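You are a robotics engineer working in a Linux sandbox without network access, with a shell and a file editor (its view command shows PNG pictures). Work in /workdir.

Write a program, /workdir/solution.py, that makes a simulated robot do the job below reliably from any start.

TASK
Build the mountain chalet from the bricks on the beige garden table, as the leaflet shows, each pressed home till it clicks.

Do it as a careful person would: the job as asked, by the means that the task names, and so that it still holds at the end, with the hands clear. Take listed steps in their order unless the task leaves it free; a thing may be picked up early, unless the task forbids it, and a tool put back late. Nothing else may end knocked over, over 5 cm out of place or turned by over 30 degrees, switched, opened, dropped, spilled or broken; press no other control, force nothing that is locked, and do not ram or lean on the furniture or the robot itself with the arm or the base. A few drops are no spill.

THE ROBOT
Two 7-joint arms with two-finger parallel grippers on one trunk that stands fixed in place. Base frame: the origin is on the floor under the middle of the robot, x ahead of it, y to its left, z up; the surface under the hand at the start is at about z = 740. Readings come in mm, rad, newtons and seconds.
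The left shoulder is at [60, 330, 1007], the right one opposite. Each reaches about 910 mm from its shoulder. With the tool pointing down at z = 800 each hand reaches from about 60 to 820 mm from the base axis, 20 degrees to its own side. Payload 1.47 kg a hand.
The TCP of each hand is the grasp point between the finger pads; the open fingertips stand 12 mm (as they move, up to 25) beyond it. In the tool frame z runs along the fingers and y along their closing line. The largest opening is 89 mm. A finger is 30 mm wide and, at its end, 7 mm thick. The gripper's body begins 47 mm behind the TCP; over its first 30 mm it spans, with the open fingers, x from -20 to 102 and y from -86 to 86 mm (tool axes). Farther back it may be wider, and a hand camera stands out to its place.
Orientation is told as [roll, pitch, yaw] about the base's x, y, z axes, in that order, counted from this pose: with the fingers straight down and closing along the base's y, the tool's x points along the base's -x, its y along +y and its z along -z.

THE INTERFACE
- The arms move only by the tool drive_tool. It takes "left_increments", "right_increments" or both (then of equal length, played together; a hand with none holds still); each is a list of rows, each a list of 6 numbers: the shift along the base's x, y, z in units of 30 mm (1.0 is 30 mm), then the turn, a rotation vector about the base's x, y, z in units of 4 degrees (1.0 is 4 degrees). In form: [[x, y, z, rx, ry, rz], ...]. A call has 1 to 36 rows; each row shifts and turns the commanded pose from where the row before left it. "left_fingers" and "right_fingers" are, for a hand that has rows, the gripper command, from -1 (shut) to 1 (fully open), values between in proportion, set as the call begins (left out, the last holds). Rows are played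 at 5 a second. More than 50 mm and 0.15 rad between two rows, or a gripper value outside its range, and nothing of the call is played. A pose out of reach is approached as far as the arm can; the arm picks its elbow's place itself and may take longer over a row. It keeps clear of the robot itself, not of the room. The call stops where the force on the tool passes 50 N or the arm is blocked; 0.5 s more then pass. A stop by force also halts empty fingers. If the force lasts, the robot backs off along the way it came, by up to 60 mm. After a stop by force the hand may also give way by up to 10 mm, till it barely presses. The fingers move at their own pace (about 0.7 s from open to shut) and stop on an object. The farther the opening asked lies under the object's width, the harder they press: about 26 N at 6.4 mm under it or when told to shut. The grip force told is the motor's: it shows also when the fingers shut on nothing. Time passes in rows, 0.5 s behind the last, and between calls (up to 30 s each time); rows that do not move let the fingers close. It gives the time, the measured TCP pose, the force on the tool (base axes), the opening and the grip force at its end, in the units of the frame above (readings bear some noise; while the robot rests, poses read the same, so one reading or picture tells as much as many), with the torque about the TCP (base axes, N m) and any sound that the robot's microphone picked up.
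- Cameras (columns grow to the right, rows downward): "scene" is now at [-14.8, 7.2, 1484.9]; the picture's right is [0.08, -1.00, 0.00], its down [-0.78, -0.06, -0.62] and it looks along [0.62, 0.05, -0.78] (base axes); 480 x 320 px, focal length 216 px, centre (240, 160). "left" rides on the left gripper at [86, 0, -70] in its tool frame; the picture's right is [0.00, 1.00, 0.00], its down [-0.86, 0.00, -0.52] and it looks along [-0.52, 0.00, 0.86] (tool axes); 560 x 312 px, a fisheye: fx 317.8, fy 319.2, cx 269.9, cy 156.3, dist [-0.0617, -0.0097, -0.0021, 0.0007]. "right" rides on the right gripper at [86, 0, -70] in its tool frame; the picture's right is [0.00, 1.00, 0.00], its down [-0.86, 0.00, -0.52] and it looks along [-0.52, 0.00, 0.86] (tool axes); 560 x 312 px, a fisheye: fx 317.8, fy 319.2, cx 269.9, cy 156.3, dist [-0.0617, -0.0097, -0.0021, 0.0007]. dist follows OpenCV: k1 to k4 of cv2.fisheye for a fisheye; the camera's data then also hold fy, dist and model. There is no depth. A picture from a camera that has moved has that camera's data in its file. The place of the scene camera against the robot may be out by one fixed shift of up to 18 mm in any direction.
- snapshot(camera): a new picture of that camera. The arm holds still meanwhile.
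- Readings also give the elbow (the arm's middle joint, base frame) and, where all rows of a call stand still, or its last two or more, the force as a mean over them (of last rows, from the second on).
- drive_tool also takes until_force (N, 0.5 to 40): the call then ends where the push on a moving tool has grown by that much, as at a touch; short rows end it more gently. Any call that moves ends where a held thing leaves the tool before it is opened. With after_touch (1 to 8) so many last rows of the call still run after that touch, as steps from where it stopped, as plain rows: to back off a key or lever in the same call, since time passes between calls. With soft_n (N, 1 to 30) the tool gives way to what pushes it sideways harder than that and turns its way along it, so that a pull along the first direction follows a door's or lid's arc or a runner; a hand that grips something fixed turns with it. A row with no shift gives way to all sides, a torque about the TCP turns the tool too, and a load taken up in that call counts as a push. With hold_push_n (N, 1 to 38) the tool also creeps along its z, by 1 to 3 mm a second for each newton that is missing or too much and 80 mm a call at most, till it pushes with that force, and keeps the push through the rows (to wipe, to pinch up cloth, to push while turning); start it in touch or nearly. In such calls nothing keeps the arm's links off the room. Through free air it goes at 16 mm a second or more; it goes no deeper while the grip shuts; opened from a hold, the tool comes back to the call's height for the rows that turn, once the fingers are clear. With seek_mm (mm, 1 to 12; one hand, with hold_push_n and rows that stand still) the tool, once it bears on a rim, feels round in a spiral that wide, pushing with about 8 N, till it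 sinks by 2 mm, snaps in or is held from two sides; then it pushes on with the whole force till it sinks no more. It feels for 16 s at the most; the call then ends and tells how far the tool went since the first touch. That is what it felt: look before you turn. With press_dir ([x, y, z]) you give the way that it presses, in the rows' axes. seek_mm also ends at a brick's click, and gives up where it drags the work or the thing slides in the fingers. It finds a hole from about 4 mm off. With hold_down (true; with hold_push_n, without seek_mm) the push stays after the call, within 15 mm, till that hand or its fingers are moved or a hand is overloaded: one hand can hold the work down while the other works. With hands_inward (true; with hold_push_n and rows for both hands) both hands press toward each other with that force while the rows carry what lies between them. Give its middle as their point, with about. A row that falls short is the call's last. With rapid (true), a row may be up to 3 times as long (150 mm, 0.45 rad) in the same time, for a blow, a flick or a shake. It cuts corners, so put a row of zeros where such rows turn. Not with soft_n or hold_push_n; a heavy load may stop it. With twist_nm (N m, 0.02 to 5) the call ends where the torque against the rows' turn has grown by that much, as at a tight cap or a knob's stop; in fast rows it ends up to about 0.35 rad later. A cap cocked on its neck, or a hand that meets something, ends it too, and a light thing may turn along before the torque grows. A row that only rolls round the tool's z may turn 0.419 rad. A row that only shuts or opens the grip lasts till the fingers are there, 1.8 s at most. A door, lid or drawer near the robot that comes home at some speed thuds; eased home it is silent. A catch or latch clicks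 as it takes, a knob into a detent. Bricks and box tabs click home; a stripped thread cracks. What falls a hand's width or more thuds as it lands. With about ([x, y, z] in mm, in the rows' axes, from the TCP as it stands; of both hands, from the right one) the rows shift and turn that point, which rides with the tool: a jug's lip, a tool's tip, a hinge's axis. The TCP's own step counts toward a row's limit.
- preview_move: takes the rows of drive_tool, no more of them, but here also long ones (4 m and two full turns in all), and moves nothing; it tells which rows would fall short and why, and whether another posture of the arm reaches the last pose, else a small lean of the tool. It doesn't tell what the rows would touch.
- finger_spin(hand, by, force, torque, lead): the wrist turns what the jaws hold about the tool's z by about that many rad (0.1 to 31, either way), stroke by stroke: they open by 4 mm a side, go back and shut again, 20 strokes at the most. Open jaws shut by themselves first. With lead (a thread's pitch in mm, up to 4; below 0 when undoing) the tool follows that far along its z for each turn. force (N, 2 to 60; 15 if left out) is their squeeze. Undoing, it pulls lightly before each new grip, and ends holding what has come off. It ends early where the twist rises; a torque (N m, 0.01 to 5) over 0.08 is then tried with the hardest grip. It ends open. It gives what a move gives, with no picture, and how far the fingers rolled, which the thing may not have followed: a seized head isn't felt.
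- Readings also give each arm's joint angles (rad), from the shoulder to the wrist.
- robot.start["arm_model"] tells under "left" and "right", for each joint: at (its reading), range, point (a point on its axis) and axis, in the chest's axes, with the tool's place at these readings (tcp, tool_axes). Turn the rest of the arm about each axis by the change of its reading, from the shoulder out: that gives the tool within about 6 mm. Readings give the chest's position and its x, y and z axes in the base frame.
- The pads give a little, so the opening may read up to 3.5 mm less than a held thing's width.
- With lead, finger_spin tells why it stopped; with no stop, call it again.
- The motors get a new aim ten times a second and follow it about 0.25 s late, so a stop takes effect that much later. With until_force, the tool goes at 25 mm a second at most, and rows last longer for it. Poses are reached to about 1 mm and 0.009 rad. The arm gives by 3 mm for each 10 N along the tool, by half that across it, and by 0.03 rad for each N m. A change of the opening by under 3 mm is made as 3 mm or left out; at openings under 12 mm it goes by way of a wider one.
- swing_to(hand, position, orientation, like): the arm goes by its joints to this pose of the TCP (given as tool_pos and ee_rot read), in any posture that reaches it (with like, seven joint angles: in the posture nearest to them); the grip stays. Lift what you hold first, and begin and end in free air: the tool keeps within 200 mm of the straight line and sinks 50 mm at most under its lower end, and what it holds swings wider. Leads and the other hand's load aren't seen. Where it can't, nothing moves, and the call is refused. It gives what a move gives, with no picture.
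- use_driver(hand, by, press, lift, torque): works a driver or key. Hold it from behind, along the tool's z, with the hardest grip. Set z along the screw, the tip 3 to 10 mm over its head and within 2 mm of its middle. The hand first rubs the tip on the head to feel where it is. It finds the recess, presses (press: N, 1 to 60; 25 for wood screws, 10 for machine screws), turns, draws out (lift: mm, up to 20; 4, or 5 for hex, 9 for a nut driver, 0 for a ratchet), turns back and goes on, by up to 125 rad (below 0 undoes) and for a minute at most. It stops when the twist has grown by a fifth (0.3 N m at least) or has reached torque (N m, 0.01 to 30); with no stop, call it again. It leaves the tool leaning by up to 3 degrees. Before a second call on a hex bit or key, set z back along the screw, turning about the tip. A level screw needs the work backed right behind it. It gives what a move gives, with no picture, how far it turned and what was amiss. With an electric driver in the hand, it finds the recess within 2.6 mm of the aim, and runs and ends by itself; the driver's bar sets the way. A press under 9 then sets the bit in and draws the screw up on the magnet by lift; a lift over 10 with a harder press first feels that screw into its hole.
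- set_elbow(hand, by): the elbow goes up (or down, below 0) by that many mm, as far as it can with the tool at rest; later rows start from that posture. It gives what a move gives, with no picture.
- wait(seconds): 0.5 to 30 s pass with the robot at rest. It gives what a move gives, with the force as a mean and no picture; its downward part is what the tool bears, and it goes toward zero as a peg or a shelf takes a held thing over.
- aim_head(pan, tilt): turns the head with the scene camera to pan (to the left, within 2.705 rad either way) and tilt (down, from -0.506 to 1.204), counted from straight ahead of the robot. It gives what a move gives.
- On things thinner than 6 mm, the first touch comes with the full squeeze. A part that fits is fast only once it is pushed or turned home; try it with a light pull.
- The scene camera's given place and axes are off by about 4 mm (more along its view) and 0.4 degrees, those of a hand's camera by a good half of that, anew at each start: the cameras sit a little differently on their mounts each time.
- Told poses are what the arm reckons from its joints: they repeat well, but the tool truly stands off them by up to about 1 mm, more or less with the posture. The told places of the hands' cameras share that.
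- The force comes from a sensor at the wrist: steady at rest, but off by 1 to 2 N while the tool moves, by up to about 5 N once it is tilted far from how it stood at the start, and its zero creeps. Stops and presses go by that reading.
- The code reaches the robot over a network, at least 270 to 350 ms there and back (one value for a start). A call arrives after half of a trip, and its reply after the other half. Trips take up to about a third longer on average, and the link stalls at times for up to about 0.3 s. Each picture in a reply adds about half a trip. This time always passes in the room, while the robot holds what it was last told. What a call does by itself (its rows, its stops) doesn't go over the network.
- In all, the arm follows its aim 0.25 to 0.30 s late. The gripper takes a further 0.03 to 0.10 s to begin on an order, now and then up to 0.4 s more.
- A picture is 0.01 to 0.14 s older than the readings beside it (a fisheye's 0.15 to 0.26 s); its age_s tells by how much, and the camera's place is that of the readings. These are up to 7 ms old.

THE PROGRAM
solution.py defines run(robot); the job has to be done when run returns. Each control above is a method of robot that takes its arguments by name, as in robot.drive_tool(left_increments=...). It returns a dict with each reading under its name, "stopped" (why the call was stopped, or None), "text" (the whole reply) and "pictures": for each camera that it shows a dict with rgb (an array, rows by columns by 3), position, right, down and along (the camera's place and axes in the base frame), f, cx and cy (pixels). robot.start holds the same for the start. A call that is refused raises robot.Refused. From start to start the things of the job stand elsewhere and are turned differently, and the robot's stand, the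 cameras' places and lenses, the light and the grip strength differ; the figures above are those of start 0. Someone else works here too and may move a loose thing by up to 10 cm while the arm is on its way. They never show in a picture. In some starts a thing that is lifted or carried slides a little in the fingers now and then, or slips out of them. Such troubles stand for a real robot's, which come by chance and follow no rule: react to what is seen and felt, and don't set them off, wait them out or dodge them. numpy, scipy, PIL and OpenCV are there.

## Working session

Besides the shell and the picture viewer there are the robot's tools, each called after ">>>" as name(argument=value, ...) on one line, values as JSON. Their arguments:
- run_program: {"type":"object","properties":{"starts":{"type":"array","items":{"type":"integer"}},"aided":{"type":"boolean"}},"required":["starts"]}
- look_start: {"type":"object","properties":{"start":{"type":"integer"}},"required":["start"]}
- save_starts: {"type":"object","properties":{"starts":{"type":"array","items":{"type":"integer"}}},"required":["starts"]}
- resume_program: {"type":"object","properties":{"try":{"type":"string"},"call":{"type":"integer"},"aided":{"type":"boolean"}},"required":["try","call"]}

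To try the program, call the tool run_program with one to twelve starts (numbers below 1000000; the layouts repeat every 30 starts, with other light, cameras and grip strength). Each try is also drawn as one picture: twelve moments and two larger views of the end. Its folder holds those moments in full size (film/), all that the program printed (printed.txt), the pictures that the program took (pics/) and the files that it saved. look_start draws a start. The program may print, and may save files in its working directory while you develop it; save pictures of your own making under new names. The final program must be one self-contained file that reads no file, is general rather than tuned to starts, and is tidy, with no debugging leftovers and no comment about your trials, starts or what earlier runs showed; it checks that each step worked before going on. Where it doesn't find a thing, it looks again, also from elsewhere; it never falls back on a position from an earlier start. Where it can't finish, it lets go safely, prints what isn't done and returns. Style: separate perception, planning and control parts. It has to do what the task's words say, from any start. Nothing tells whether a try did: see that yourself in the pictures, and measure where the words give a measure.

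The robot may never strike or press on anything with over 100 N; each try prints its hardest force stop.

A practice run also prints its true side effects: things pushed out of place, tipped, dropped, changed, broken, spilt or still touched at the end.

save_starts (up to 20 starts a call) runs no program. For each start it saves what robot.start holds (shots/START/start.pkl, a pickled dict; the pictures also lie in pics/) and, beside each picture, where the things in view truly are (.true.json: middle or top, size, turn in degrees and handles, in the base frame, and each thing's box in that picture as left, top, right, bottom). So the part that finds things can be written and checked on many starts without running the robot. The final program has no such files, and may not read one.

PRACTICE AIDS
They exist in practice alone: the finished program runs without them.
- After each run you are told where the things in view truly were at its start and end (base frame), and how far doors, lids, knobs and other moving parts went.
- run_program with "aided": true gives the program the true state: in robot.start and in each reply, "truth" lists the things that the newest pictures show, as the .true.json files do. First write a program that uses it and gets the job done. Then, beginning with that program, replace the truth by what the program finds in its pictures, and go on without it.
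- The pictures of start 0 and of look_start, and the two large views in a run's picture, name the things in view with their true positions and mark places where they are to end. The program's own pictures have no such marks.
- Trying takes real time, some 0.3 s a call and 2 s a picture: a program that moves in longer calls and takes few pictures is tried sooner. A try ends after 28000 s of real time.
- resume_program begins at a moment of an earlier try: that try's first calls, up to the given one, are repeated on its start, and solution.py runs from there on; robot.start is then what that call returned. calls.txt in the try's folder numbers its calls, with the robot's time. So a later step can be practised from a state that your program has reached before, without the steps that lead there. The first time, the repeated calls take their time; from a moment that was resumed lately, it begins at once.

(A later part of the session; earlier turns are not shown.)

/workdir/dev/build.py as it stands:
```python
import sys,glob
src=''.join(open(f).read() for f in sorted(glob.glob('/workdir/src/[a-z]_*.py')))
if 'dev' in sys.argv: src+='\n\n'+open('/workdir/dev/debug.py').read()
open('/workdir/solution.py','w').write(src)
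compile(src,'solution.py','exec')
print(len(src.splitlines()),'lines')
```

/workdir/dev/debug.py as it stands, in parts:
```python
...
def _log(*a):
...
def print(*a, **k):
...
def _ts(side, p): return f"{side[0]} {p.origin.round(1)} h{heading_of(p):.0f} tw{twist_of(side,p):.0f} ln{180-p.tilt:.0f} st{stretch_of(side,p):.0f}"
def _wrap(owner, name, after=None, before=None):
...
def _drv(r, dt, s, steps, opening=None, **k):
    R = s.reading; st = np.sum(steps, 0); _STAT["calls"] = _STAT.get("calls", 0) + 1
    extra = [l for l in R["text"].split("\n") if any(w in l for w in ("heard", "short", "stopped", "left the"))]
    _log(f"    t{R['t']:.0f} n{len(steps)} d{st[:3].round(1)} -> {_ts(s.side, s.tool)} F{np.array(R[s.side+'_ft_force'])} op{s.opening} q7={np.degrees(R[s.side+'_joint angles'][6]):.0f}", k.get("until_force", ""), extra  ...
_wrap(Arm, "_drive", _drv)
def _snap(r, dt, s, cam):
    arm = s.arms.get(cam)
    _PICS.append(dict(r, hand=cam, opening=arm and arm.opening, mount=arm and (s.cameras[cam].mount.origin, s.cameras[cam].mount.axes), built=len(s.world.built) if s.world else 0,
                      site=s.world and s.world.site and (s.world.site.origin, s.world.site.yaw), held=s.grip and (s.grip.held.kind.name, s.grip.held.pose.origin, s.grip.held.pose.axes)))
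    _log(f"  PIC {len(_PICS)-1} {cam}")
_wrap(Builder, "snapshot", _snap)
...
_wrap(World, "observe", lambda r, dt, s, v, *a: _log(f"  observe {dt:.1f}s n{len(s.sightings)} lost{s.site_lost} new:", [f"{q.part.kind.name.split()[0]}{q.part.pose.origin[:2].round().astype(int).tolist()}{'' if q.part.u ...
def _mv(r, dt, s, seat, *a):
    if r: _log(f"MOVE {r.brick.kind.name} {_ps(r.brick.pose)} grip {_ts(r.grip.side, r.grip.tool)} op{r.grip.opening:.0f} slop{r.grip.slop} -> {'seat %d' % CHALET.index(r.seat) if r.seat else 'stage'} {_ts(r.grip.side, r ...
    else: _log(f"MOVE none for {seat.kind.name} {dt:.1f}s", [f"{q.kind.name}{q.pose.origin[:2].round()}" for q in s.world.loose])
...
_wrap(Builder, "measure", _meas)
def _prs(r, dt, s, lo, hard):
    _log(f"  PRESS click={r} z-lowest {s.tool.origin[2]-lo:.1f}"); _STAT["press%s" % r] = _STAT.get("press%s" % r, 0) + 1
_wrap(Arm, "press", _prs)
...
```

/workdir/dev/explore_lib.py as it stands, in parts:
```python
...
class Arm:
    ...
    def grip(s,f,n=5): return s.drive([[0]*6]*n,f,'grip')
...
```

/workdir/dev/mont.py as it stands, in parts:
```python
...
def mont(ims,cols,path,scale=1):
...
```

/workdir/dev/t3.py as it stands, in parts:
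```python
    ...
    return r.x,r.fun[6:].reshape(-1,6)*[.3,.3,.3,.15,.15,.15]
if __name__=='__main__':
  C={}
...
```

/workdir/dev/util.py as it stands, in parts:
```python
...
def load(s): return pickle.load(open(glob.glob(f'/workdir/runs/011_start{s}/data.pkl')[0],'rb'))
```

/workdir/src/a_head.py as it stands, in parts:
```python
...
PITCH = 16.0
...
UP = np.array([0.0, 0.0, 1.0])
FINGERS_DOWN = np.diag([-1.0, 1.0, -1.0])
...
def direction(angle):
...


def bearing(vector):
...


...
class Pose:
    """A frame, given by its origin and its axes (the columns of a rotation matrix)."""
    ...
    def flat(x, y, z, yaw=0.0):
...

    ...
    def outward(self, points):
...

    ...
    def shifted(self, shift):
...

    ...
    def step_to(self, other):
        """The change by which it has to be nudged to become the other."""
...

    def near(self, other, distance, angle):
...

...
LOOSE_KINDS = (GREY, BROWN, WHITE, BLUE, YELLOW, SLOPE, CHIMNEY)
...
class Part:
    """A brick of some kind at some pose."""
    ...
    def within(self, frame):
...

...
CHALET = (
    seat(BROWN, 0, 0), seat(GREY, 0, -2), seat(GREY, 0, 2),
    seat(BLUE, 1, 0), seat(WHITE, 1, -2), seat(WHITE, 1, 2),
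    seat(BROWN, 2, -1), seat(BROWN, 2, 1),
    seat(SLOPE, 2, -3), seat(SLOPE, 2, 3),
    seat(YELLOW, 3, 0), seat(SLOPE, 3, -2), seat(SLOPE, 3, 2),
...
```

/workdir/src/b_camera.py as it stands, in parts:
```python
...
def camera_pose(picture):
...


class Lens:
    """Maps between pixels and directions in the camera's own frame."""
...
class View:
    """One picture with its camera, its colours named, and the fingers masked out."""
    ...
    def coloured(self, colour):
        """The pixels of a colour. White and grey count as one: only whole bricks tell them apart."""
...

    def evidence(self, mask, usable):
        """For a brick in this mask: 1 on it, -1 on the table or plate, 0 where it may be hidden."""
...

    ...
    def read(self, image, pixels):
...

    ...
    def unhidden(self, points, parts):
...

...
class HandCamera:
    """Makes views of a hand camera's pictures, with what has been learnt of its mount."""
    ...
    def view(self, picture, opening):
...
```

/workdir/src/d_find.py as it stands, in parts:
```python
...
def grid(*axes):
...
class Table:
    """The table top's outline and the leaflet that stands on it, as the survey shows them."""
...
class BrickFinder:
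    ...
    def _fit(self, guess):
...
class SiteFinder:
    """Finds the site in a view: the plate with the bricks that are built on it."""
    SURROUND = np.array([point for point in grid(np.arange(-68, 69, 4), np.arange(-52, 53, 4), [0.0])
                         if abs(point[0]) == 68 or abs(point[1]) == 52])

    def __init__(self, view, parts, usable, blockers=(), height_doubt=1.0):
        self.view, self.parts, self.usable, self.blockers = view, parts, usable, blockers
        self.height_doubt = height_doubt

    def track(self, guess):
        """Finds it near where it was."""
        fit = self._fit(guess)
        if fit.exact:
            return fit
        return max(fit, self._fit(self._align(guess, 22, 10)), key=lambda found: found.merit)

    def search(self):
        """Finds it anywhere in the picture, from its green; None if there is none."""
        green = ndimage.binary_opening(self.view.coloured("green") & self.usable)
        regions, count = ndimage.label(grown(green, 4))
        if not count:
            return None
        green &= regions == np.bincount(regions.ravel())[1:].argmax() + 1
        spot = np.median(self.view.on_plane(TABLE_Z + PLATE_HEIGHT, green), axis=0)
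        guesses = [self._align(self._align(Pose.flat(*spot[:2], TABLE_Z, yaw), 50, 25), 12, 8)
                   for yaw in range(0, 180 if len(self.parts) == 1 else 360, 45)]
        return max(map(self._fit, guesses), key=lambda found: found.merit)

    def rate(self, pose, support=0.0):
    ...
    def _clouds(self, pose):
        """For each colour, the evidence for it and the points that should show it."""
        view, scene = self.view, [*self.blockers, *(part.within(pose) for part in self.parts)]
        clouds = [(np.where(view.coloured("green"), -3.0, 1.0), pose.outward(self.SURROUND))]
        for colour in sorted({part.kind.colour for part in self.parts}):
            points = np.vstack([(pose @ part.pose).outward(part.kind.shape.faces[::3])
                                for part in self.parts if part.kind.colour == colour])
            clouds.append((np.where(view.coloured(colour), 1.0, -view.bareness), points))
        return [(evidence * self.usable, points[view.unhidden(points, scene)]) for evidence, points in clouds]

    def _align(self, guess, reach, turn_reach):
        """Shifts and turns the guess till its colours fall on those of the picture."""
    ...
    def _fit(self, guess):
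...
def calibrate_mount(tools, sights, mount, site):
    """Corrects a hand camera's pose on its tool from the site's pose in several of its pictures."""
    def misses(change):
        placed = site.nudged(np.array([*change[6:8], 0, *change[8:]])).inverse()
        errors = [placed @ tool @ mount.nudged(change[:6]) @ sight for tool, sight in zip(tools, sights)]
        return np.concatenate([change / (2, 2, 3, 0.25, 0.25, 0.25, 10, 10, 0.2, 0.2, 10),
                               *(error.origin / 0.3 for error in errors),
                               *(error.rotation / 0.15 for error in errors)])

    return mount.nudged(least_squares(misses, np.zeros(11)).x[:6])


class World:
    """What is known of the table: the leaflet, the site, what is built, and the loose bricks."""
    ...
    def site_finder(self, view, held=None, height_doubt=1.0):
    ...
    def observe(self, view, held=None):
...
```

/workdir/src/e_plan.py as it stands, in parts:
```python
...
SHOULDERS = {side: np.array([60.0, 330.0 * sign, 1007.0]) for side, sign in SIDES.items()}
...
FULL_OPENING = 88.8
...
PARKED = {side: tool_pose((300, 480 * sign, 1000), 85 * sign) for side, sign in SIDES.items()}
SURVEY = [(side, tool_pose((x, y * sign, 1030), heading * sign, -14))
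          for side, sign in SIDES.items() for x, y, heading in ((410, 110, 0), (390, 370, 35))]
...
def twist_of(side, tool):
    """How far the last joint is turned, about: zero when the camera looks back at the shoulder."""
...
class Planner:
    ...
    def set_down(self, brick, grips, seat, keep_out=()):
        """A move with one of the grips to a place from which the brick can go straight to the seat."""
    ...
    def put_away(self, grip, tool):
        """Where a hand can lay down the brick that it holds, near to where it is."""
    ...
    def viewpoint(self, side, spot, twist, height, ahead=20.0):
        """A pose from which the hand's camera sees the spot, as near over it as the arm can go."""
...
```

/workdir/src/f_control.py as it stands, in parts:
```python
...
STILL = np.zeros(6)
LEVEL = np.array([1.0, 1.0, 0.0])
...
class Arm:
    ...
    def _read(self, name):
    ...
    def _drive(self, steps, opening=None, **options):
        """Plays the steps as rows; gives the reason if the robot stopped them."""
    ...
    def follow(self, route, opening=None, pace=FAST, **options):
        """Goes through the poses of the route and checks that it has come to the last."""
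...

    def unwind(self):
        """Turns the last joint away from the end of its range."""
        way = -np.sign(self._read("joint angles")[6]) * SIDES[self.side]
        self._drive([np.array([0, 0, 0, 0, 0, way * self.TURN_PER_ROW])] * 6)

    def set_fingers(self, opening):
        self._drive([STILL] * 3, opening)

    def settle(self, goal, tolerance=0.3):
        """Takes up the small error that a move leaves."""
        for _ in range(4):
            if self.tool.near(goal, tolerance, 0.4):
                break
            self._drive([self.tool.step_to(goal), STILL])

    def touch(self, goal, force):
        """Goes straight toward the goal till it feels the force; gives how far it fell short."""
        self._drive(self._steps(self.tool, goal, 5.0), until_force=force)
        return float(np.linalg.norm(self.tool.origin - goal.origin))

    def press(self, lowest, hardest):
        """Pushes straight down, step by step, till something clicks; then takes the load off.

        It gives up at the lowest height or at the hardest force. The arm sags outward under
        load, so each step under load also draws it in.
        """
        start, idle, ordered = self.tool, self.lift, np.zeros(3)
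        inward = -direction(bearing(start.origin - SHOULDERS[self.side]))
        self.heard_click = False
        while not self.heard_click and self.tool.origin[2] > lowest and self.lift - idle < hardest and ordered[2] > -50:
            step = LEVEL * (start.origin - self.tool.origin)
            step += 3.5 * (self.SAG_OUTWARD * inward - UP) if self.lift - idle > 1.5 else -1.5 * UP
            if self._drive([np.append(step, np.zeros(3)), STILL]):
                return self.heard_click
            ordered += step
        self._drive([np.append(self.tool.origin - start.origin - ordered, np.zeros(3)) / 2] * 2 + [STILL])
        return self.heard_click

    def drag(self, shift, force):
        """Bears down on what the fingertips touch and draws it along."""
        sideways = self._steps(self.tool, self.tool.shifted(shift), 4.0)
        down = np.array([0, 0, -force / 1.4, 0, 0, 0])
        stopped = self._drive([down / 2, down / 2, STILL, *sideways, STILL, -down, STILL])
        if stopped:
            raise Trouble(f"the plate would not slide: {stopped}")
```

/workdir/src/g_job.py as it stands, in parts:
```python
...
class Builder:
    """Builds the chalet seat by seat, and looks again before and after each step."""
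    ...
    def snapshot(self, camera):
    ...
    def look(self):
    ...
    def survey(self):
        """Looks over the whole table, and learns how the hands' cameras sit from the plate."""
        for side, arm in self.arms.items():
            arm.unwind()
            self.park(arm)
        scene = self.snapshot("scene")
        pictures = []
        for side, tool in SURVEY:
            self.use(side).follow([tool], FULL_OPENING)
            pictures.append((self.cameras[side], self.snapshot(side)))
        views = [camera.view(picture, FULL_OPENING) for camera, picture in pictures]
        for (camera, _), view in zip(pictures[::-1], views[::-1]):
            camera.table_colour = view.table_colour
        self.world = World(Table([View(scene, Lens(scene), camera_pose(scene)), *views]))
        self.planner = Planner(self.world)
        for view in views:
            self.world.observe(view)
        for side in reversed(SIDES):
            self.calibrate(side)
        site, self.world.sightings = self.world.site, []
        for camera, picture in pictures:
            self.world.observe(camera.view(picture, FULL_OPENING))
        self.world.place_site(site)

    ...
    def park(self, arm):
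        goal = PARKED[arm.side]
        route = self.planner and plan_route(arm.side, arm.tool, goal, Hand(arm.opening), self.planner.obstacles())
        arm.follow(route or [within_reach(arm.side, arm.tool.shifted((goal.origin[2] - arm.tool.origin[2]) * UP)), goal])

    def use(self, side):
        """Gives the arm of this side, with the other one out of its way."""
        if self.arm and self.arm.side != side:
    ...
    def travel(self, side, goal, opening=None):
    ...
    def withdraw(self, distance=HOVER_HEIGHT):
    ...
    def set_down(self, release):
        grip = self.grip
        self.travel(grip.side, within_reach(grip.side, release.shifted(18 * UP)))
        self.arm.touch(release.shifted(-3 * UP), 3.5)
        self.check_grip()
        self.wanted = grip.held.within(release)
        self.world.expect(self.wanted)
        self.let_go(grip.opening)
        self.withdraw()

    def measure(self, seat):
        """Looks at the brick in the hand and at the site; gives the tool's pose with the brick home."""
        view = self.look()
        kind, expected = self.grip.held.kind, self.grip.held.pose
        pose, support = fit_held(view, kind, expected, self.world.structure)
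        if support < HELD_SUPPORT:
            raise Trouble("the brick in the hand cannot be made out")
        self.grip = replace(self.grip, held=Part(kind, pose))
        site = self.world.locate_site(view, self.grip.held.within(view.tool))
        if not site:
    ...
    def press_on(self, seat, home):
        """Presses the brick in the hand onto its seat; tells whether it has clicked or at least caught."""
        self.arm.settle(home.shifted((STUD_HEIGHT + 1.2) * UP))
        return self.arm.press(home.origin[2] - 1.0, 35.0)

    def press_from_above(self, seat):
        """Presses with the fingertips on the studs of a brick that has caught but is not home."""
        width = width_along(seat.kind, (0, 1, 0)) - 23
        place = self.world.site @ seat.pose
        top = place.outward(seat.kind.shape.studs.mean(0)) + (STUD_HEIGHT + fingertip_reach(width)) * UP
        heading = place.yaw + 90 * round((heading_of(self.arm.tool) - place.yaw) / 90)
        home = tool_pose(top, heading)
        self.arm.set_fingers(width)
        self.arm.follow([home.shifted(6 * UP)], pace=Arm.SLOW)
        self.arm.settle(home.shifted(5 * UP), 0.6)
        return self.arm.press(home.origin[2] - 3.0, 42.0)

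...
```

View /workdir/v/m.png

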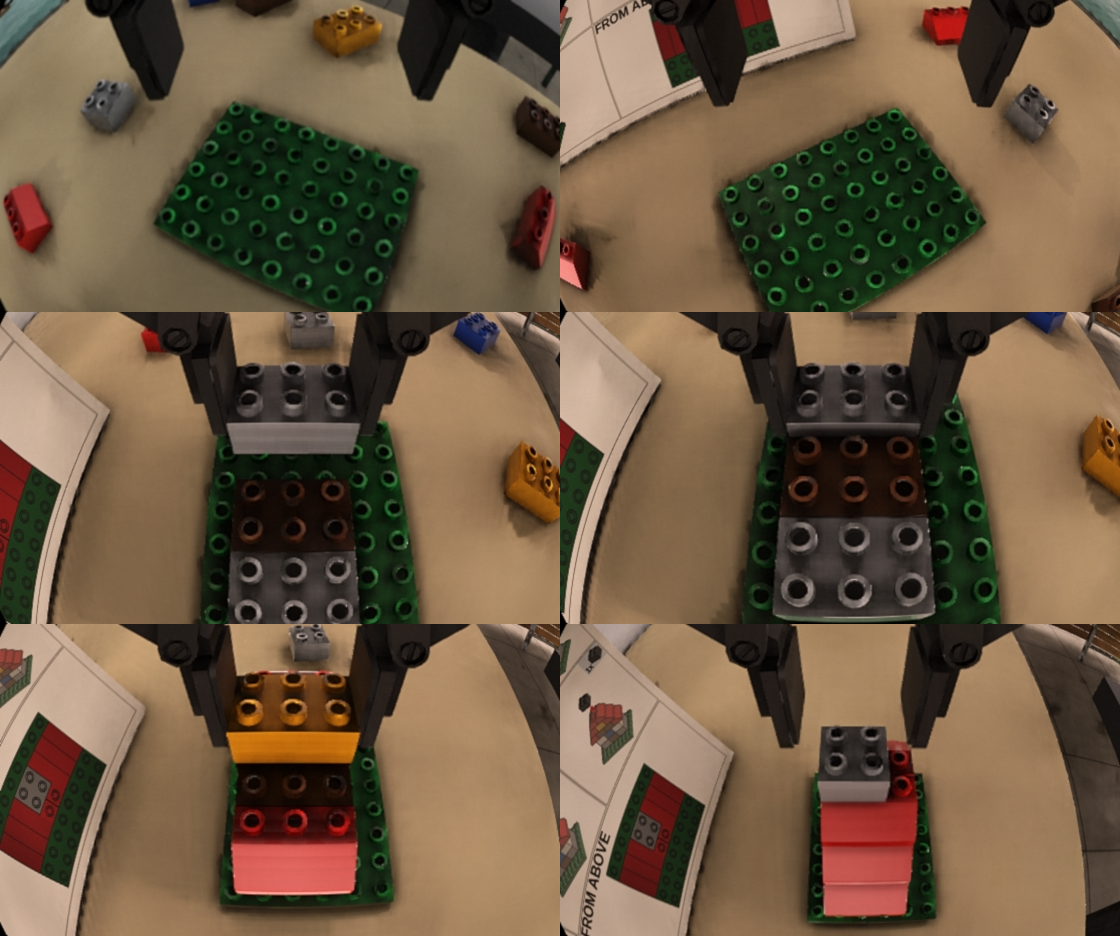

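```bash
cd /workdir && python - <<'E'
import pickle,numpy as np
np.set_printoptions(precision=0,suppress=True,linewidth=170)
for s in (31,33,54):
    D=pickle.load(open(f'/workdir/runs/011_start{s}/data.pkl','rb'))
    print(s,np.degrees(D['start']['left_joint angles']),np.degrees(D['start']['right_joint angles']))
    for l in D['log'][:22 if s==31 else 12]: print('  ',l[0][0],l[1],round(l[2]),np.degrees(l[6]),np.array(l[7]))
for s in range(0,30,3):
    st=pickle.load(open(f'/workdir/shots/{s}/start.pkl','rb'))
    print(s,np.degrees(st['left_joint angles']),np.degrees(st['right_joint angles']),st['left_tool_pos'],st['right_tool_pos'])
E
```

```text
31 [  36.  -25.  -16.  123.   -7.   81. -157.] [  86.  -23.  -51.  116.  -18.   79. -140.]
   l [ 300.  480. 1000.] 75 [   3.  -44.  -27.  144.  -18.   78. -118.] [-110.  361. 1249.]
   r [ 300. -480. 1000.] 285 [ 31. -60. -43. 142. -36.  90. -98.] [-123. -482. 1186.]
   l [ 400.  370. 1030.] 35 [  23.  -30.  -24.  131.  -12.   76. -140.] [ -25.  390. 1286.]
   l [ 430.  110. 1030.] 0 [  42.  -10.  -10.  117.   -2.   73. -148.] [  68.  335. 1305.]
   l [ 300.  480. 1000.] 75 [   5.  -45.  -28.  144.  -20.   78. -117.] [-112.  369. 1247.]
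   r [ 400. -370. 1030.] 325 [  60.  -46.  -48.  130.  -33.   86. -120.] [  -1. -512. 1235.]
   r [ 430. -110. 1030.] 360 [  93.  -18.  -55.  116.  -15.   75. -136.] [ 106. -388. 1295.]
   r [ 300. -480. 1000.] 285 [ 34. -63. -44. 142. -38.  92. -96.] [-120. -497. 1176.]
   r [553. -91. 880.] 346 [ 153.  -37. -117.  104.  -37.   63. -115.] [ 254. -375. 1228.]
   r [572. -96. 825.] 346 [ 158.  -43. -123.  103.  -42.   58. -115.] [ 281. -373. 1202.]
   r [553. -91. 830.] 296 [ 160.  -37. -127.  107.  -36.   55.  -66.] [ 263. -359. 1223.]
   r [ 535. -132.  840.] 246 [ 156.  -27. -129.  115.  -27.   51.  -24.] [ 225. -360. 1253.]
   r [509. -80. 840.] 166 [ 160.  -28. -127.  116.  -29.   51.   63.] [ 230. -348. 1251.]
   r [549. -82. 870.] 116 [ 161.  -31. -127.  106.  -29.   58.  111.] [ 243. -350. 1241.]
   r [553. -91. 830.] 66 [ 164.  -34. -132.  107.  -31.   53.  161.] [ 256. -347. 1231.]
   r [553. -91. 900.] 66 [ 161.  -27. -128.  104.  -25.   61.  156.] [ 228. -345. 1252.]
   r [ 300. -480. 1000.] 285 [ 63. -89. -46. 138. -54. 118. -75.] [ -38. -608. 1046.]
   l [643. 330. 860.] 305 [  8.  28. -10.  97.   6.  55. 121.] [ 243.  314. 1241.]
   l [685. 259. 860.] 55 [ -19.   42.   35.   82.  -25.   64. -105.] [ 286.  374. 1196.]
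   l [477. 254. 860.] 165 [-16.   0.  27. 136.  -0.  44.  -5.] [ 112.  321. 1300.]
   l [601. 205. 860.] 217 [ -7.  24.  22. 105. -11.  52.  58.] [ 225.  330. 1255.]
   l [586. 131. 860.] 175 [ -6.  27.  30. 103. -16.  54.  26.] [ 234.  321. 1248.]
33 [   4.    9.   26.  102.   -4.   70. -149.] [  76.  -39.  -42.  120.  -25.   90. -139.]
   l [ 300.  480. 1000.] 75 [ -27.  -39.   -4.  145.   -3.   74. -134.] [ -69.  268. 1268.]
   r [ 300. -480. 1000.] 285 [ 32. -61. -43. 142. -37.  90. -98.] [-123. -484. 1185.]
   l [ 400.  370. 1030.] 35 [  -9.  -27.    2.  132.    1.   75. -153.] [ -23.  315. 1292.]
   l [ 430.  110. 1030.] 0 [   8.  -10.   21.  116.    4.   73. -152.] [  56.  311. 1304.]
   l [ 300.  480. 1000.] 75 [ -25.  -39.   -6.  145.   -4.   74. -134.] [ -74.  273. 1267.]
   r [ 400. -370. 1030.] 325 [  60.  -46.  -47.  130.  -33.   86. -120.] [  -1. -512. 1235.]
   r [ 430. -110. 1030.] 360 [  94.  -19.  -56.  116.  -16.   75. -136.] [ 108. -393. 1294.]
   r [ 300. -480. 1000.] 285 [ 34. -63. -44. 142. -38.  91. -96.] [-120. -497. 1176.]
   r [ 505. -211.  880.] 335 [ 118.  -28.  -97.  125.  -34.   56. -115.] [ 172. -431. 1264.]
   r [ 523. -219.  825.] 335 [ 128.  -34. -111.  123.  -42.   51. -112.] [ 209. -440. 1240.]
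   r [ 505. -211.  830.] 285 [ 132.  -23. -116.  128.  -30.   46.  -69.] [ 186. -398. 1268.]
   r [ 479. -248.  840.] 235 [ 125.   -8. -114.  136.  -12.   42.  -35.] [ 137. -355. 1294.]
54 [-55. -33.  41. 122.  21.  84. 160.] [  29.    1.    5.  107.   -0.   72. -146.]
   l [ 300.  480. 1000.] 75 [   6.  -45.  -29.  144.  -21.   78. -116.] [-113.  373. 1245.]
   r [ 300. -480. 1000.] 285 [  -6.  -42.  -20.  145.  -14.   76. -123.] [-100. -331. 1258.]
   l [ 400.  370. 1030.] 35 [  27.  -30.  -27.  131.  -14.   76. -138.] [ -26.  401. 1283.]
   l [ 430.  110. 1030.] 0 [  46.  -10.  -14.  117.   -3.   72. -147.] [  69.  339. 1304.]
   l [ 300.  480. 1000.] 75 [   7.  -46.  -30.  144.  -21.   78. -115.] [-115.  379. 1243.]
   r [ 400. -370. 1030.] 325 [  14.  -28.  -17.  132.   -8.   75. -144.] [ -26. -366. 1290.]
   r [ 430. -110. 1030.] 360 [  32.  -10.   -1.  117.   -0.   73. -149.] [  63. -329. 1305.]
   r [ 300. -480. 1000.] 285 [  -4.  -43.  -22.  145.  -15.   76. -122.] [-103. -339. 1256.]
   l [699.  31. 880.] 15 [  29.   59.  -10.   43.    8.   79. -143.] [ 307.  204. 1115.]
   l [704.  42. 825.] 15 [  28.   60.   -9.   50.    8.   71. -144.] [ 310.  206. 1109.]
   l [699.  31. 830.] 65 [ 33.  61. -18.  49.  16.  72. -96.] [ 303.  191. 1108.]
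   l [708.  59. 840.] 115 [ 34.  60. -24.  50.  21.  74. -50.] [ 303.  194. 1112.]
0 [ 103.  -38.  -80.  106.  -38.   83. -149.] [  83.  -18.  -50.  117.  -14.   75. -142.] [538.9, 315.1, 1017.2] [439.8, -143.3, 1034.4]
3 [  40.  -10.  -13.  119.   -2.   70. -151.] [  85.  -48.  -55.  127.  -38.   87. -136.] [441.8, 139.8, 1016.4] [422.9, -275.7, 1017.1]
6 [-81. -21.  63. 113.  19.  77. 156.] [  28.    3.    7.  112.   -0.   65. -145.] [494.2, 391.4, 1039.6] [459.9, -52.4, 978.3]
9 [  61.  -27.  -23.  121.  -10.   84. -138.] [  82.  -25.  -51.  124.  -20.   74. -140.] [362.7, 147.8, 1082.6] [429.7, -173.5, 1013.9]
12 [-44. -23.  14. 120.   5.  83. 148.] [  30.   10.   11.   91.   -2.   80. -138.] [382.9, 496.0, 1083.9] [462.7, 10.1, 1056.6]
15 [-89. -16.  70. 104.  15.  82. 158.] [  37.   -9.    4.  109.    1.   79. -140.] [510.0, 408.6, 1073.5] [389.2, -44.8, 1070.3]
18 [  53.  -23.  -42.  129.  -16.   69. -160.] [  39.  -12.   -1.  115.   -0.   77. -141.] [446.4, 293.5, 994.4] [385.1, -70.3, 1058.1]
21 [  36.  -28.  -17.  127.   -8.   80. -158.] [  43.   -8.  -13.  113.   -2.   74. -150.] [391.6, 246.0, 1057.7] [446.8, -120.2, 1038.5]
24 [-27.  -6.  13. 111.   1.  75. 166.] [  26.   -5.    4.  118.    0.   67. -150.] [495.1, 431.6, 1043.8] [450.3, -105.4, 993.0]
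27 [  67.  -23.  -46.  115.  -17.   82. -154.] [  81.  -31.  -46.  118.  -22.   85. -139.] [454.1, 250.9, 1067.8] [417.2, -200.6, 1072.8]
```

```bash
cd /workdir && awk '/MEAS/{n++; if(n%2==0){on=1; print substr($0,1,60)}; next} /PRESS/{on=0} on' runs/012_start0/log.txt | sed 's/ h-*[0-9]* tw.* st[0-9]*//; s/ op.*q7=-*[0-9]*//; s/  */ /g' | sed -n 11,100p
```

```text
 t152 n3 d[ 3. -0.6 8.2] -> r [ 610.9 -110.6 778.1] F[-0.1 0. 0.6] 
 MEAS seat1 err uvz[-0.54 -0.02 6.59] rot[0.13 0.2 0.11]
 t194 n2 d[ 0.1 -0.5 -1.3] -> l [607.4 -76.3 782.7] F[ 0. -0.4 -0.1] 
 t195 n2 d[ 0.2 0.5 -0.3] -> l [607.4 -75.5 782.7] F[-0.1 -0.2 -0.1] 
 t196 n2 d[ 0.2 -0.3 -0.3] -> l [608.1 -75.8 782.2] F[0.3 0. 0. ] 
 t198 n2 d[-0.5 -0. 0.2] -> l [606.9 -75.7 782. ] F[-0.2 -0.2 -0.1] 
 t199 n2 d[ 0. 0. -1.5] -> l [607.1 -75.8 781.1] F[-0.5 -0.4 -0.2] 
 t200 n2 d[-0.2 0.1 -1.5] -> l [607.4 -75.9 780.8] F[-0.8 0.1 2.3] 
 t202 n2 d[-1.2 0.7 -3.5] -> l [607.6 -76.2 780.4] F[-1.2 0.2 5.2] 
 t203 n2 d[-1.4 1. -3.5] -> l [607.4 -76.1 780.4] F[ 1.4 -0.9 8.1] 
 t204 n2 d[-1.2 0.9 -3.5] -> l [607.3 -76. 780.2] F[ 1.6 -1.3 11.1] 
 t205 n2 d[-1.1 0.8 -3.5] -> l [607.1 -75.7 779.2] F[ 1.6 -1.2 14.2] 
 t207 n2 d[-0.9 0.5 -3.5] -> l [607.2 -75.9 777.6] F[ 2.5 -2.4 15.4] 
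 t208 n2 d[-1. 0.7 -3.5] -> l [607.2 -75.8 777.1] F[ 2. -1.1 19.5] 
 t209 n2 d[-1. 0.6 -3.5] -> l [607.1 -75.7 776. ] F[ 2. -1.3 22.3] ['heard: click']
 t211 n3 d[ 8.2 -5.4 21.5] -> l [607.8 -76.3 776.4] F[ 0.2 -0.3 0.7] 
 MEAS seat2 err uvz[ 0.89 -0.12 6.25] rot[-0.12 -0.49 -0.0
 t266 n2 d[ 0. 0.9 -0.9] -> r [ 614.9 -141.2 784.3] F[-0.1 -0.1 -0.6] 
 t267 n2 d[ 0. 0. -1.5] -> r [ 614.7 -140.9 783. ] F[ 0. 0. -0.5] 
 t268 n2 d[ 0.2 -0.3 -1.5] -> r [ 616. -140.9 782.1] F[ 0. -0.2 0.9] 
 t270 n2 d[-1.1 -0.3 -1.5] -> r [ 614.2 -141.1 781.3] F[ 0.6 -0.6 2. ] 
 t271 n2 d[-0.1 -0.4 -3.5] -> r [ 614.3 -141.2 781.1] F[-2.4 -0.2 6.8] 
 t272 n2 d[-0.2 -0.3 -3.5] -> r [ 614.7 -141.2 780.8] F[-3.9 -0.9 13.2] 
 t274 n2 d[-0.6 -0.3 -3.5] -> r [ 614.8 -141.3 778. ] F[-3.3 -0.2 13.5] ['heard: click']
 t275 n3 d[1.8 1.4 8.7] -> r [ 614.8 -141.3 778.1] F[-0.4 -0.1 0.5] 
 MEAS seat3 err uvz[-0.32 0.29 6.96] rot[-0.16 -0.12 0.1
 t304 n2 d[-0.2 -0.4 -1.7] -> r [ 610.9 -107.7 801.3] F[-0.2 -0.7 -0.2] 
 t306 n2 d[ 0.2 -0.2 0.1] -> r [ 610.3 -107.9 801.4] F[-0.2 0. -0.3] 
 t307 n2 d[0.8 0. 0. ] -> r [ 611.7 -108.3 801.5] F[ 0. -0.3 -0.5] 
 t308 n2 d[-0.6 0.4 -0.1] -> r [ 610.9 -107.9 801.6] F[-0.4 -0.2 -0.4] 
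 t310 n2 d[ 0. 0. -1.5] -> r [ 610.7 -107.4 800.3] F[-0.4 -0.2 -0.5] 
 t311 n2 d[ 0.2 -0.5 -1.5] -> r [ 611.2 -108.2 799.7] F[-0.4 0.9 2.2] 
 t312 n2 d[-1.1 -0. -3.5] -> r [ 611.2 -108.3 799.4] F[-1.2 -0.1 6.7] 
 t313 n2 d[-1.1 0.1 -3.5] -> r [ 611.1 -108.4 799.1] F[-2.2 -0.6 12. ] 
 t315 n2 d[-1. 0.2 -3.5] -> r [ 611.1 -108.3 798.6] F[-2.8 -1.3 15.5] 
 t316 n2 d[-1. 0.1 -3.5] -> r [ 610.9 -108.2 795.8] F[-2. -2.3 18.2] ['heard: click']
 t317 n3 d[ 4. -0.1 11.2] -> r [ 610.9 -108.4 796. ] F[-0.5 0.2 1.4] 
 MEAS seat4 err uvz[-0.23 -0.04 7.37] rot[0.17 0.11 0. ]
 t359 n2 d[ 0.1 -0.2 -2.1] -> l [607.6 -75.6 801. ] F[ 0.2 -0.4 -0.6] 
 t360 n2 d[ 0.4 -0.1 -0.1] -> l [607.5 -75.6 801.1] F[ 0.3 -0.7 -0.5] 
 t362 n2 d[ 0.5 -0.1 -0.2] -> l [608.6 -75.7 800.8] F[-0.1 -0.2 -0.7] 
 t363 n2 d[-0.6 -0. 0.1] -> l [607.4 -75.7 801. ] F[ 0.1 -0.4 -0.7] 
 t364 n2 d[ 0. 0. -1.5] -> l [607.9 -75.9 799.6] F[-0.2 -0.1 0.9] 
 t365 n2 d[-1.2 0.7 -3.5] -> l [607.8 -75.8 799.4] F[ 0.2 -0.3 4.6] 
 t367 n2 d[-1.1 0.6 -3.5] -> l [607.7 -75.8 799.2] F[0.2 0.6 8. ] 
 t368 n2 d[-1. 0.6 -3.5] -> l [607.4 -75.8 799.2] F[ 1. 0.2 11. ] 
 t369 n2 d[-0.7 0.6 -3.5] -> l [607.4 -75.4 796.3] F[ 1.7 -2. 11.1] 
 t370 n2 d[-0.7 0.2 -3.5] -> l [607.3 -75.4 796.2] F[ 1.8 -0.6 15.2] ['heard: click']
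 t372 n3 d[ 4.6 -2.5 14.2] -> l [607.6 -75.5 796.2] F[ 0.3 0. -0.1] 
 MEAS seat5 err uvz[1.02 0.45 7.25] rot[-0.13 0.09 -0.07]
 t426 n2 d[-0.6 1. -2. ] -> r [ 614.2 -140.1 802.2] F[-0.4 -0.6 -0.2] 
 t428 n2 d[ 0.3 -0. -0.1] -> r [ 615.3 -140.1 802.1] F[-0.2 -0.2 -0.4] 
 t429 n2 d[-0.8 -0. 0. ] -> r [ 614.5 -139.9 802.4] F[-0.2 -0.2 -0.4] 
 t430 n2 d[ 0. -0.2 -0.3] -> r [ 614.5 -139.9 802.4] F[-0.1 -0.5 -0.3] 
 t432 n2 d[ 0. 0. -1.5] -> r [ 614.4 -140.2 800.3] F[ 0.3 -0.2 -0.1] 
 t433 n2 d[ 0.1 0.3 -1.5] -> r [ 614.3 -140.1 800.1] F[-0.8 -0.5 1.5] 
 t434 n2 d[-0.6 -0.1 -3.5] -> r [ 614.8 -139.4 799.7] F[-2.4 -1.5 7.9] 
 t436 n2 d[-1.1 -0.8 -3.5] -> r [ 614.8 -139.5 799.5] F[-2.9 -1.2 11.7] 
 t437 n2 d[-1.1 -0.7 -3.5] -> r [ 614.5 -139.2 797. ] F[-0.9 -1.2 11.6] ['heard: click']
 t438 n3 d[2.8 2. 8.1] -> r [ 614.3 -138.8 797.1] F[-0.6 -0.6 0.9] 
 MEAS seat6 err uvz[-0.04 0.57 6.75] rot[-0.19 -0.36 -0.2
 t465 n2 d[-0.6 -0.1 -1.4] -> r [609.3 -89.9 821.3] F[-0.3 -0.1 -0.4] 
 t466 n2 d[-0.3 0.1 -0.2] -> r [608.3 -90.2 821.5] F[ 0.2 -0.4 -0.8] 
 t467 n2 d[ 0.7 0.4 -0.4] -> r [609.4 -89.8 820.2] F[-0.1 0.2 -0.7] 
 t469 n2 d[-0.4 -0. 0.9] -> r [609.3 -88.8 821.4] F[ 0.2 -0.1 -0.6] 
 t470 n2 d[ 0. 0. -1.5] -> r [609.3 -88.9 820.3] F[ 0.3 -0.1 -0.4] 
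 t471 n2 d[ 0. 0.1 -1.5] -> r [609.4 -88.8 819.9] F[-0.8 -0.2 2.1] 
 t473 n2 d[-0.9 -0.4 -3.5] -> r [609. -89.4 818.8] F[-0.5 -0.3 5.6] 
 t474 n2 d[-0.5 0.2 -3.5] -> r [609. -89.4 818.6] F[-2.7 -1.3 10.3] 
 t475 n2 d[-0.5 0.2 -3.5] -> r [608.9 -89.5 815.9] F[-2.8 -1.3 13.3] 
 t476 n2 d[-0.4 0.3 -3.5] -> r [609.1 -89.4 815.8] F[-4.2 -2.8 17.2] 
 t478 n2 d[-0.6 0.2 -3.5] -> r [609.2 -89.1 815.2] F[-5.3 -3.2 21.8] ['heard: click']
 t479 n3 d[ 2.8 -1.1 14.3] -> r [608.4 -90.3 815. ] F[ 0.5 -0.1 -0.5] 
 MEAS seat7 err uvz[0.67 0.31 6.24] rot[ 0.29 -0.06 0.05]
 t540 n2 d[-0.4 0.6 -0.9] -> r [ 612.6 -122.3 820.8] F[ 0. -0.3 -0.6] 
 t542 n2 d[-0.2 -0.7 0.2] -> r [ 613. -123.4 821.9] F[ 0.3 -0.2 -0.7] 
 t543 n2 d[-0.6 0.4 -0.9] -> r [ 611.7 -122.9 821. ] F[ 0.2 0. -0.7] 
 t544 n2 d[ 0.7 -0.1 -0. ] -> r [ 612.7 -122.3 821. ] F[ 0.1 -0.1 -0.7] 
 t546 n2 d[ 0. 0. -1.5] -> r [ 612.8 -122.3 819.2] F[-0.3 -0.1 0.1] 
 t547 n2 d[-0.1 0. -1.5] -> r [ 612.8 -122.3 819.1] F[-0.5 -0.3 1.6] 
 t548 n2 d[-0.9 -0.3 -3.5] -> r [ 612.7 -122.4 818.5] F[-0.6 0.3 6.2] 
 t549 n2 d[-0.8 -0.2 -3.5] -> r [ 612.7 -122.4 818.2] F[-1.7 -0.1 11.1] 
 t551 n2 d[-0.8 -0.2 -3.5] -> r [ 612.6 -122.3 817.8] F[-2.5 -0.6 15.2] 
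 t552 n2 d[-0.7 -0.3 -3.5] -> r [ 612.7 -122.4 815.4] F[-0.9 -0.4 16.2] 
 t553 n2 d[-0.8 -0.2 -3.5] -> r [ 612.7 -122.3 814.9] F[-3.1 -1. 20.4] ['heard: click']
 t555 n3 d[ 4.2 1.2 14.4] -> r [ 612.8 -122.9 815. ] F[-0.1 0.1 2.1] 
 MEAS seat8 err uvz[-0.34 -0.3 7.13] rot[ 0.19 -0.16 0.0
 t583 n2 d[ 0.3 -0.3 -1.8] -> r [604.8 -57.5 821.7] F[ 0.1 0.2 -1. ] 
 t584 n2 d[-0.7 0.3 0.3] -> r [603.8 -57.4 822.8] F[ 0.2 0.2 -0.9] 
 t585 n2 d[ 0.3 0.2 -0.8] -> r [603.8 -57.2 821.6] F[ 0.1 0.2 -0.6] 
```

```bash
cd /workdir && python - <<'E'
p='/workdir/src/f_control.py';s=open(p).read()
old=s[s.index('    def unwind(self):'):s.index('    def set_fingers')]
new='''    def swing_to(self, goal, posture):
        """Goes to the goal by its joints, into the posture from which it reaches the whole table."""
        if self.tool.near(goal, 10, 10) and abs(self._read("joint angles") - posture).max() < 0.6:
            return
        angles = Rotation.from_matrix(goal.axes @ FINGERS_DOWN).as_euler("xyz")
        try:
            self.reading = self.robot.swing_to(hand=self.side, position=goal.origin.tolist(),
                                               orientation=angles.tolist(), like=posture.tolist())
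        except self.robot.Refused:
            self.follow([goal])

'''
s=s.replace(old,new)
old=s[s.index('    def settle(self'):s.index('    def touch(self')]
new='''    def settle(self, goal):
        """Takes up the small error that a move leaves."""
        for gain in (1.0, 0.7, 0.7, 0.7):
            error = self.tool.step_to(goal)
            if np.hypot(*error[:2]) < 0.35 and abs(error[2]) < 0.8 and self.tool.near(goal, 1, 0.6):
                break
            self._drive([gain * error, STILL])

'''
s=s.replace(old,new)
old=s[s.index('    def press(self'):s.index('    def drag(self')]
new='''    def press(self, lowest, hardest):
        """Pushes down toward the lowest point, step by step, till something clicks; then unloads.

        It gives up at that point or at the hardest force. The arm sags outward under load, so
        each step under load also draws it in.
        """
        start, idle, ordered = self.tool.origin, self.lift, np.zeros(3)
        inward = -direction(bearing(start - SHOULDERS[self.side]))
        self.heard_click = False
        while not self.heard_click and self.tool.origin[2] > lowest[2] and self.lift - idle < hardest and ordered[2] > -60:
            step = 0.7 * LEVEL * (lowest - self.tool.origin)
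            step += 3.5 * (self.SAG_OUTWARD * inward - UP) if self.lift - idle > 1.5 else -1.6 * UP
            if self._drive([np.append(step, np.zeros(3)), STILL]):
                return self.heard_click
            ordered += step
        self._drive([np.append(self.tool.origin - start - ordered, np.zeros(3)) / 2] * 2 + [STILL])
        return self.heard_click

'''
s=s.replace(old,new)
open(p,'w').write(s)

p='/workdir/src/e_plan.py';s=open(p).read()
s=s.replace("SURVEY = [","PARKED_POSTURE = np.radians([-15, -40, -12, 145, -9, 75, -115])\nSURVEY = [")
open(p,'w').write(s)

p='/workdir/src/g_job.py';s=open(p).read()
s=s.replace('''        for side, arm in self.arms.items():
            arm.unwind()
            self.park(arm)
''','''        for arm in self.arms.values():
            arm.swing_to(PARKED[arm.side], PARKED_POSTURE)
''')
s=s.replace('''* UP)), goal])

    def use''','''* UP)), goal])
        arm.swing_to(goal, PARKED_POSTURE)

    def use''')
s=s.replace("return self.arm.press(home.origin[2] - 1.0, 35.0)","return self.arm.press(home.origin - 2 * UP, 35.0)")
s=s.replace("self.arm.settle(home.shifted(5 * UP), 0.6)","self.arm.settle(home.shifted(5 * UP))")
s=s.replace("return self.arm.press(home.origin[2] - 3.0, 42.0)","return self.arm.press(home.origin - 3 * UP, 42.0)")
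s=s.replace('''            self.withdraw()
            if self.grip:
                self.set_down(self.planner.put_away(self.grip, self.arm.tool))
            self.world.observe(self.look())
        except Trouble as trouble:
            print(trouble)
''','''            self.withdraw()
            if self.grip:
                self.set_down(self.planner.put_away(self.grip, self.arm.tool))
            side, spot = self.arm.side, self.wanted.middle if self.wanted else self.arm.tool.origin
            tool = self.planner.viewpoint(side, spot, np.clip(twist_of(side, self.arm.tool), -140, 140), 150)
            self.travel(side, tool, FULL_OPENING)
            self.world.observe(self.look())
        except Trouble as trouble:
            print(trouble)
            self.park(self.arm)
''')
open(p,'w').write(s)

p='/workdir/src/d_find.py';s=open(p).read()
s=s.replace('''grid(np.arange(-68, 69, 4), np.arange(-52, 53, 4), [0.0])
                         if abs(point[0]) == 68 or abs(point[1]) == 52])''','''grid(np.arange(-72, 73, 4), np.arange(-56, 57, 4), [0.0])
                         if abs(point[0]) == 72 or abs(point[1]) == 56])''')
open(p,'w').write(s)

p='/workdir/dev/debug.py';s=open(p).read()
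s=s.replace('''q7={np.degrees(R[s.side+'_joint angles'][6]):.0f}"''','''q{np.degrees(R[s.side+'_joint angles'])[[0,1,2,6]].round().astype(int).tolist()}"''')
s=s.replace('''_wrap(Arm, "_drive", _drv)''','''_wrap(Arm, "_drive", _drv)
_wrap(Arm, "swing_to", lambda r, dt, s, g, p: _log(f"    t{s.reading['t']:.0f} swing {_ts(s.side, s.tool)} q{np.degrees(s.reading[s.side+'_joint angles']).round()} real {_time.time()-_T0:.0f}", s.reading.get("stopped")))
_TR = [None, []]
def _snapshot(s, camera):
    o = s.robot.snapshot(camera=camera); _TR[0] = o.get("truth"); return o["pictures"][camera]
Builder.snapshot = _snapshot''')
s=s.replace('''    _PICS.append(dict(r, hand=cam,''','''    _PICS.append(dict(r, truth=_TR[0], hand=cam,''')
s=s.replace('''    _log(f"  PIC {len(_PICS)-1} {cam}")''','''    news = [t for t in _TR[0] or [] if not any(t["name"] == u["name"] and np.linalg.norm(np.subtract(t["centre"], u["centre"])) < 6 for u in _TR[1])]
    _TR[1] += news
    _log(f"  PIC {len(_PICS)-1} {cam}", *([f"TRUE {t['name'].replace('two-by-three ','')} {t['centre']} y{t['yaw']} tilt{t['tilt']};" for t in news] if len(_PICS) > 5 else []))''')
s=s.replace("s.tool.origin[2]-lo:.1f}","s.tool.origin-lo}")
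s=s.replace('''def _prs(r, dt, s, lo, hard):
''','''_CL = [None]
def _loc(r, dt, s, view, held=None, **k):
    if _CL[0] and r and held is None and s.built:
        e = (r @ s.built[-1].pose).step_to(_CL[0]); _log(f"  AFTER held-minus-seat in tool xyz {e[:3] @ view.tool.axes} rot{e[3:] @ view.tool.axes}")
    _CL[0] = None
_wrap(World, "locate_site", _loc)
def _prs(r, dt, s, lo, hard):
    _CL[0] = r and _B[0].grip and s.tool @ _B[0].grip.held.pose
''')
s=s.replace('''def _mv(''','''def _mv(''')
s=s.replace('''_PICS.append(dict(r, truth''','''_PICS.append(dict({k: v for k, v in r.items()}, truth''')
open(p,'w').write(s)
E
cat > dev/util2.py <<'E'
from util import *
def run_data(name): return pickle.load(open(f'/workdir/runs/{name}/data.pkl','rb'))
KINDS={k.name:k for k in LOOSE_KINDS}
def run_view(D,i):
    p=D['pics'][i]
    if p['hand']=='scene': return View(p,Lens(p),camera_pose(p))
    key=('cam',p['hand'])
    if key not in D:
        s=D['start'];h=p['hand'];tool=Pose(np.array(s[h+'_tool_pos']),Rotation.from_euler('xyz',s[h+'_ee_rot']).as_matrix()@FINGERS_DOWN)
        c=D[key]=HandCamera(s['pictures'][h],tool);c.table_colour=c.view(D['pics'][1 if h=='left' else 3],88.8).table_colour
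    c=D[key];c.mount=Pose(*p['mount']);return c.view(p,p['opening'])
def run_world(D,i):
    if 'table' not in D: D['table']=Table([run_view(D,k) for k in range(5)])
    p=D['pics'][i];w=World(D['table']);w.built=list(CHALET[:p['built']])
    if p['site']: w.site=Pose.flat(*p['site'][0],p['site'][1]);w.site_lost=False
    return w
def held_of(p): return p['held'] and Part(KINDS[p['held'][0]],Pose(*p['held'][1:]))
def show(D,idx,cols=2,scale=1):
    ims=[]
    for i in idx:
        im=np.ascontiguousarray(D['pics'][i]['rgb'][::-1,::-1,::-1] if D['pics'][i]['hand']!='scene' else D['pics'][i]['rgb'][...,::-1]);cv2.putText(im,str(i),(5,305),0,0.5,(0,255,255),1);ims.append(im)
    mont(ims,cols,'/workdir/v/m.png',scale)
if __name__=='__main__': show(run_data(sys.argv[1]),[int(a) for a in sys.argv[2].split(',')],int(sys.argv[3]) if len(sys.argv)>3 else 2,float(sys.argv[4]) if len(sys.argv)>4 else 1)
E
cd dev && cat > t20.py <<'E'
from util2 import *
D=run_data('012_start0')
for i in [5,6,11,13,16,17,18,21,26,40,50,60,70,82,83]:
    v=run_view(D,i);w=run_world(D,i);h=held_of(D['pics'][i]);f=w.site_finder(v,h and h.within(v.tool),4 if i<15 else 1)
    a=f.track(w.site)
    wrong=[f._fit(a.pose@Pose.flat(x,y,0)) for x,y in((16,0),(-16,0),(0,16),(0,-16))]
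    print(i,f'{a.support:.2f} {a.agreement:.2f} {a.shown:.2f} |',' '.join(f'{b.support:.2f}/{b.agreement:.2f}' for b in wrong))
E
python t20.py
```

```text
5 0.88 0.99 0.89 | 0.74/0.57 0.78/0.53 0.70/0.35 0.76/0.39
6 0.89 1.00 0.81 | 0.75/0.71 0.89/0.57 0.71/0.13 0.69/0.43
11 0.82 0.99 0.92 | 0.69/0.54 0.72/0.56 0.73/0.19 0.65/0.51
13 0.80 0.98 0.90 | 0.68/0.56 0.83/0.57 0.63/0.20 0.63/0.39
16 0.88 0.95 0.83 | 0.77/0.40 0.71/0.70 0.66/0.19 0.65/0.48
17 0.83 0.95 0.78 | 0.62/0.20 0.65/0.59 0.63/0.20 0.62/0.37
18 0.84 0.94 0.92 | 0.61/0.37 0.64/0.34 0.61/0.30 0.59/0.32
21 0.89 0.87 0.64 | 0.73/0.72 0.75/0.91 0.56/-0.21 0.51/0.14
26 0.87 0.89 0.61 | 0.72/0.82 0.78/0.81 0.44/-0.31 0.41/0.16
40 0.84 0.98 0.63 | 0.62/0.73 0.79/0.65 0.42/-0.31 0.35/0.53
50 0.71 0.92 0.10 | 0.00/-0.30 0.18/0.07 0.32/0.24 0.72/0.33
60 0.74 0.90 0.90 | 0.42/0.53 0.54/0.53 0.32/0.09 0.27/0.49
70 0.79 0.96 0.66 | 0.57/0.59 0.65/0.71 0.32/-0.29 0.34/0.58
82 0.70 0.92 0.97 | 0.35/0.73 0.40/0.70 0.21/0.34 0.14/0.30
83 0.73 0.89 0.98 | 0.39/0.64 0.45/0.67 0.25/0.30 0.17/0.29
```

```bash
cd /workdir && python - <<'E'
p='/workdir/src/d_find.py';s=open(p).read()
s=s.replace('''        clouds = [(np.where(view.coloured("green"), -3.0, 1.0), pose.outward(self.SURROUND))]''','''        clouds = [(np.where(view.coloured("green"), -3.0, 1.0) * self.usable, pose.outward(self.SURROUND))]''')
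s=s.replace('''            clouds.append((np.where(view.coloured(colour), 1.0, -view.bareness), points))
        return [(evidence * self.usable, points[view.unhidden(points, scene)]) for evidence, points in clouds]''','''            clouds.append((view.evidence(view.coloured(colour), self.usable), points))
        return [(evidence, points[view.unhidden(points, scene)]) for evidence, points in clouds]''')
old=s[s.index('    def track(self, guess):'):s.index('    def search(self):')]
new='''    def track(self, guess):
        """Finds it near where it was. The studs look alike, so it is also tried one stud aside."""
        fit = self._fit(guess)
        if not fit.exact:
            fit = max(fit, self._fit(self._align(guess, 22, 10)), key=lambda found: found.merit)
        aside = [fit.pose @ Pose(PITCH * direction(angle), np.eye(3)) for angle in range(0, 360, 90)]
        rivals = [self._fit(pose) for pose in aside if self.rate(pose).agreement > fit.agreement]
        return max([fit, *rivals], key=lambda found: found.merit + 0.1 * (found is fit))

'''
s=s.replace(old,new)
open(p,'w').write(s)
E
cd dev && python t20.py && cd .. && python dev/build.py dev
```

```text
5 0.88 0.99 0.89 | 0.74/0.57 0.78/0.53 0.70/0.35 0.76/0.39
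6 0.89 1.00 0.81 | 0.75/0.71 0.89/0.57 0.71/0.13 0.69/0.43
11 0.82 0.99 0.92 | 0.69/0.54 0.72/0.56 0.73/0.19 0.65/0.51
13 0.80 0.98 0.90 | 0.68/0.56 0.83/0.57 0.63/0.20 0.63/0.39
16 0.88 0.95 0.83 | 0.77/0.40 0.71/0.70 0.66/0.19 0.65/0.48
17 0.83 0.95 0.78 | 0.62/0.20 0.65/0.59 0.63/0.20 0.62/0.37
18 0.84 0.94 0.92 | 0.61/0.33 0.64/0.25 0.61/0.25 0.59/0.30
21 0.89 0.86 0.64 | 0.73/0.55 0.75/0.91 0.56/-0.30 0.51/0.09
26 0.87 0.84 0.61 | 0.72/0.82 0.78/0.81 0.44/-0.46 0.41/0.07
40 0.84 0.98 0.63 | 0.62/0.73 0.79/0.65 0.42/-0.43 0.35/0.46
50 0.71 0.92 0.10 | 0.00/-0.30 0.18/-0.15 0.32/0.23 0.72/0.33
60 0.74 0.90 0.90 | 0.42/0.53 0.54/0.49 0.32/0.05 0.27/0.41
70 0.79 0.96 0.66 | 0.57/0.59 0.65/0.71 0.32/-0.29 0.34/0.51
82 0.70 0.92 0.97 | 0.35/0.73 0.40/0.61 0.21/0.29 0.14/0.23
83 0.73 0.89 0.98 | 0.39/0.64 0.45/0.59 0.25/0.24 0.17/0.23
1866 lines
```

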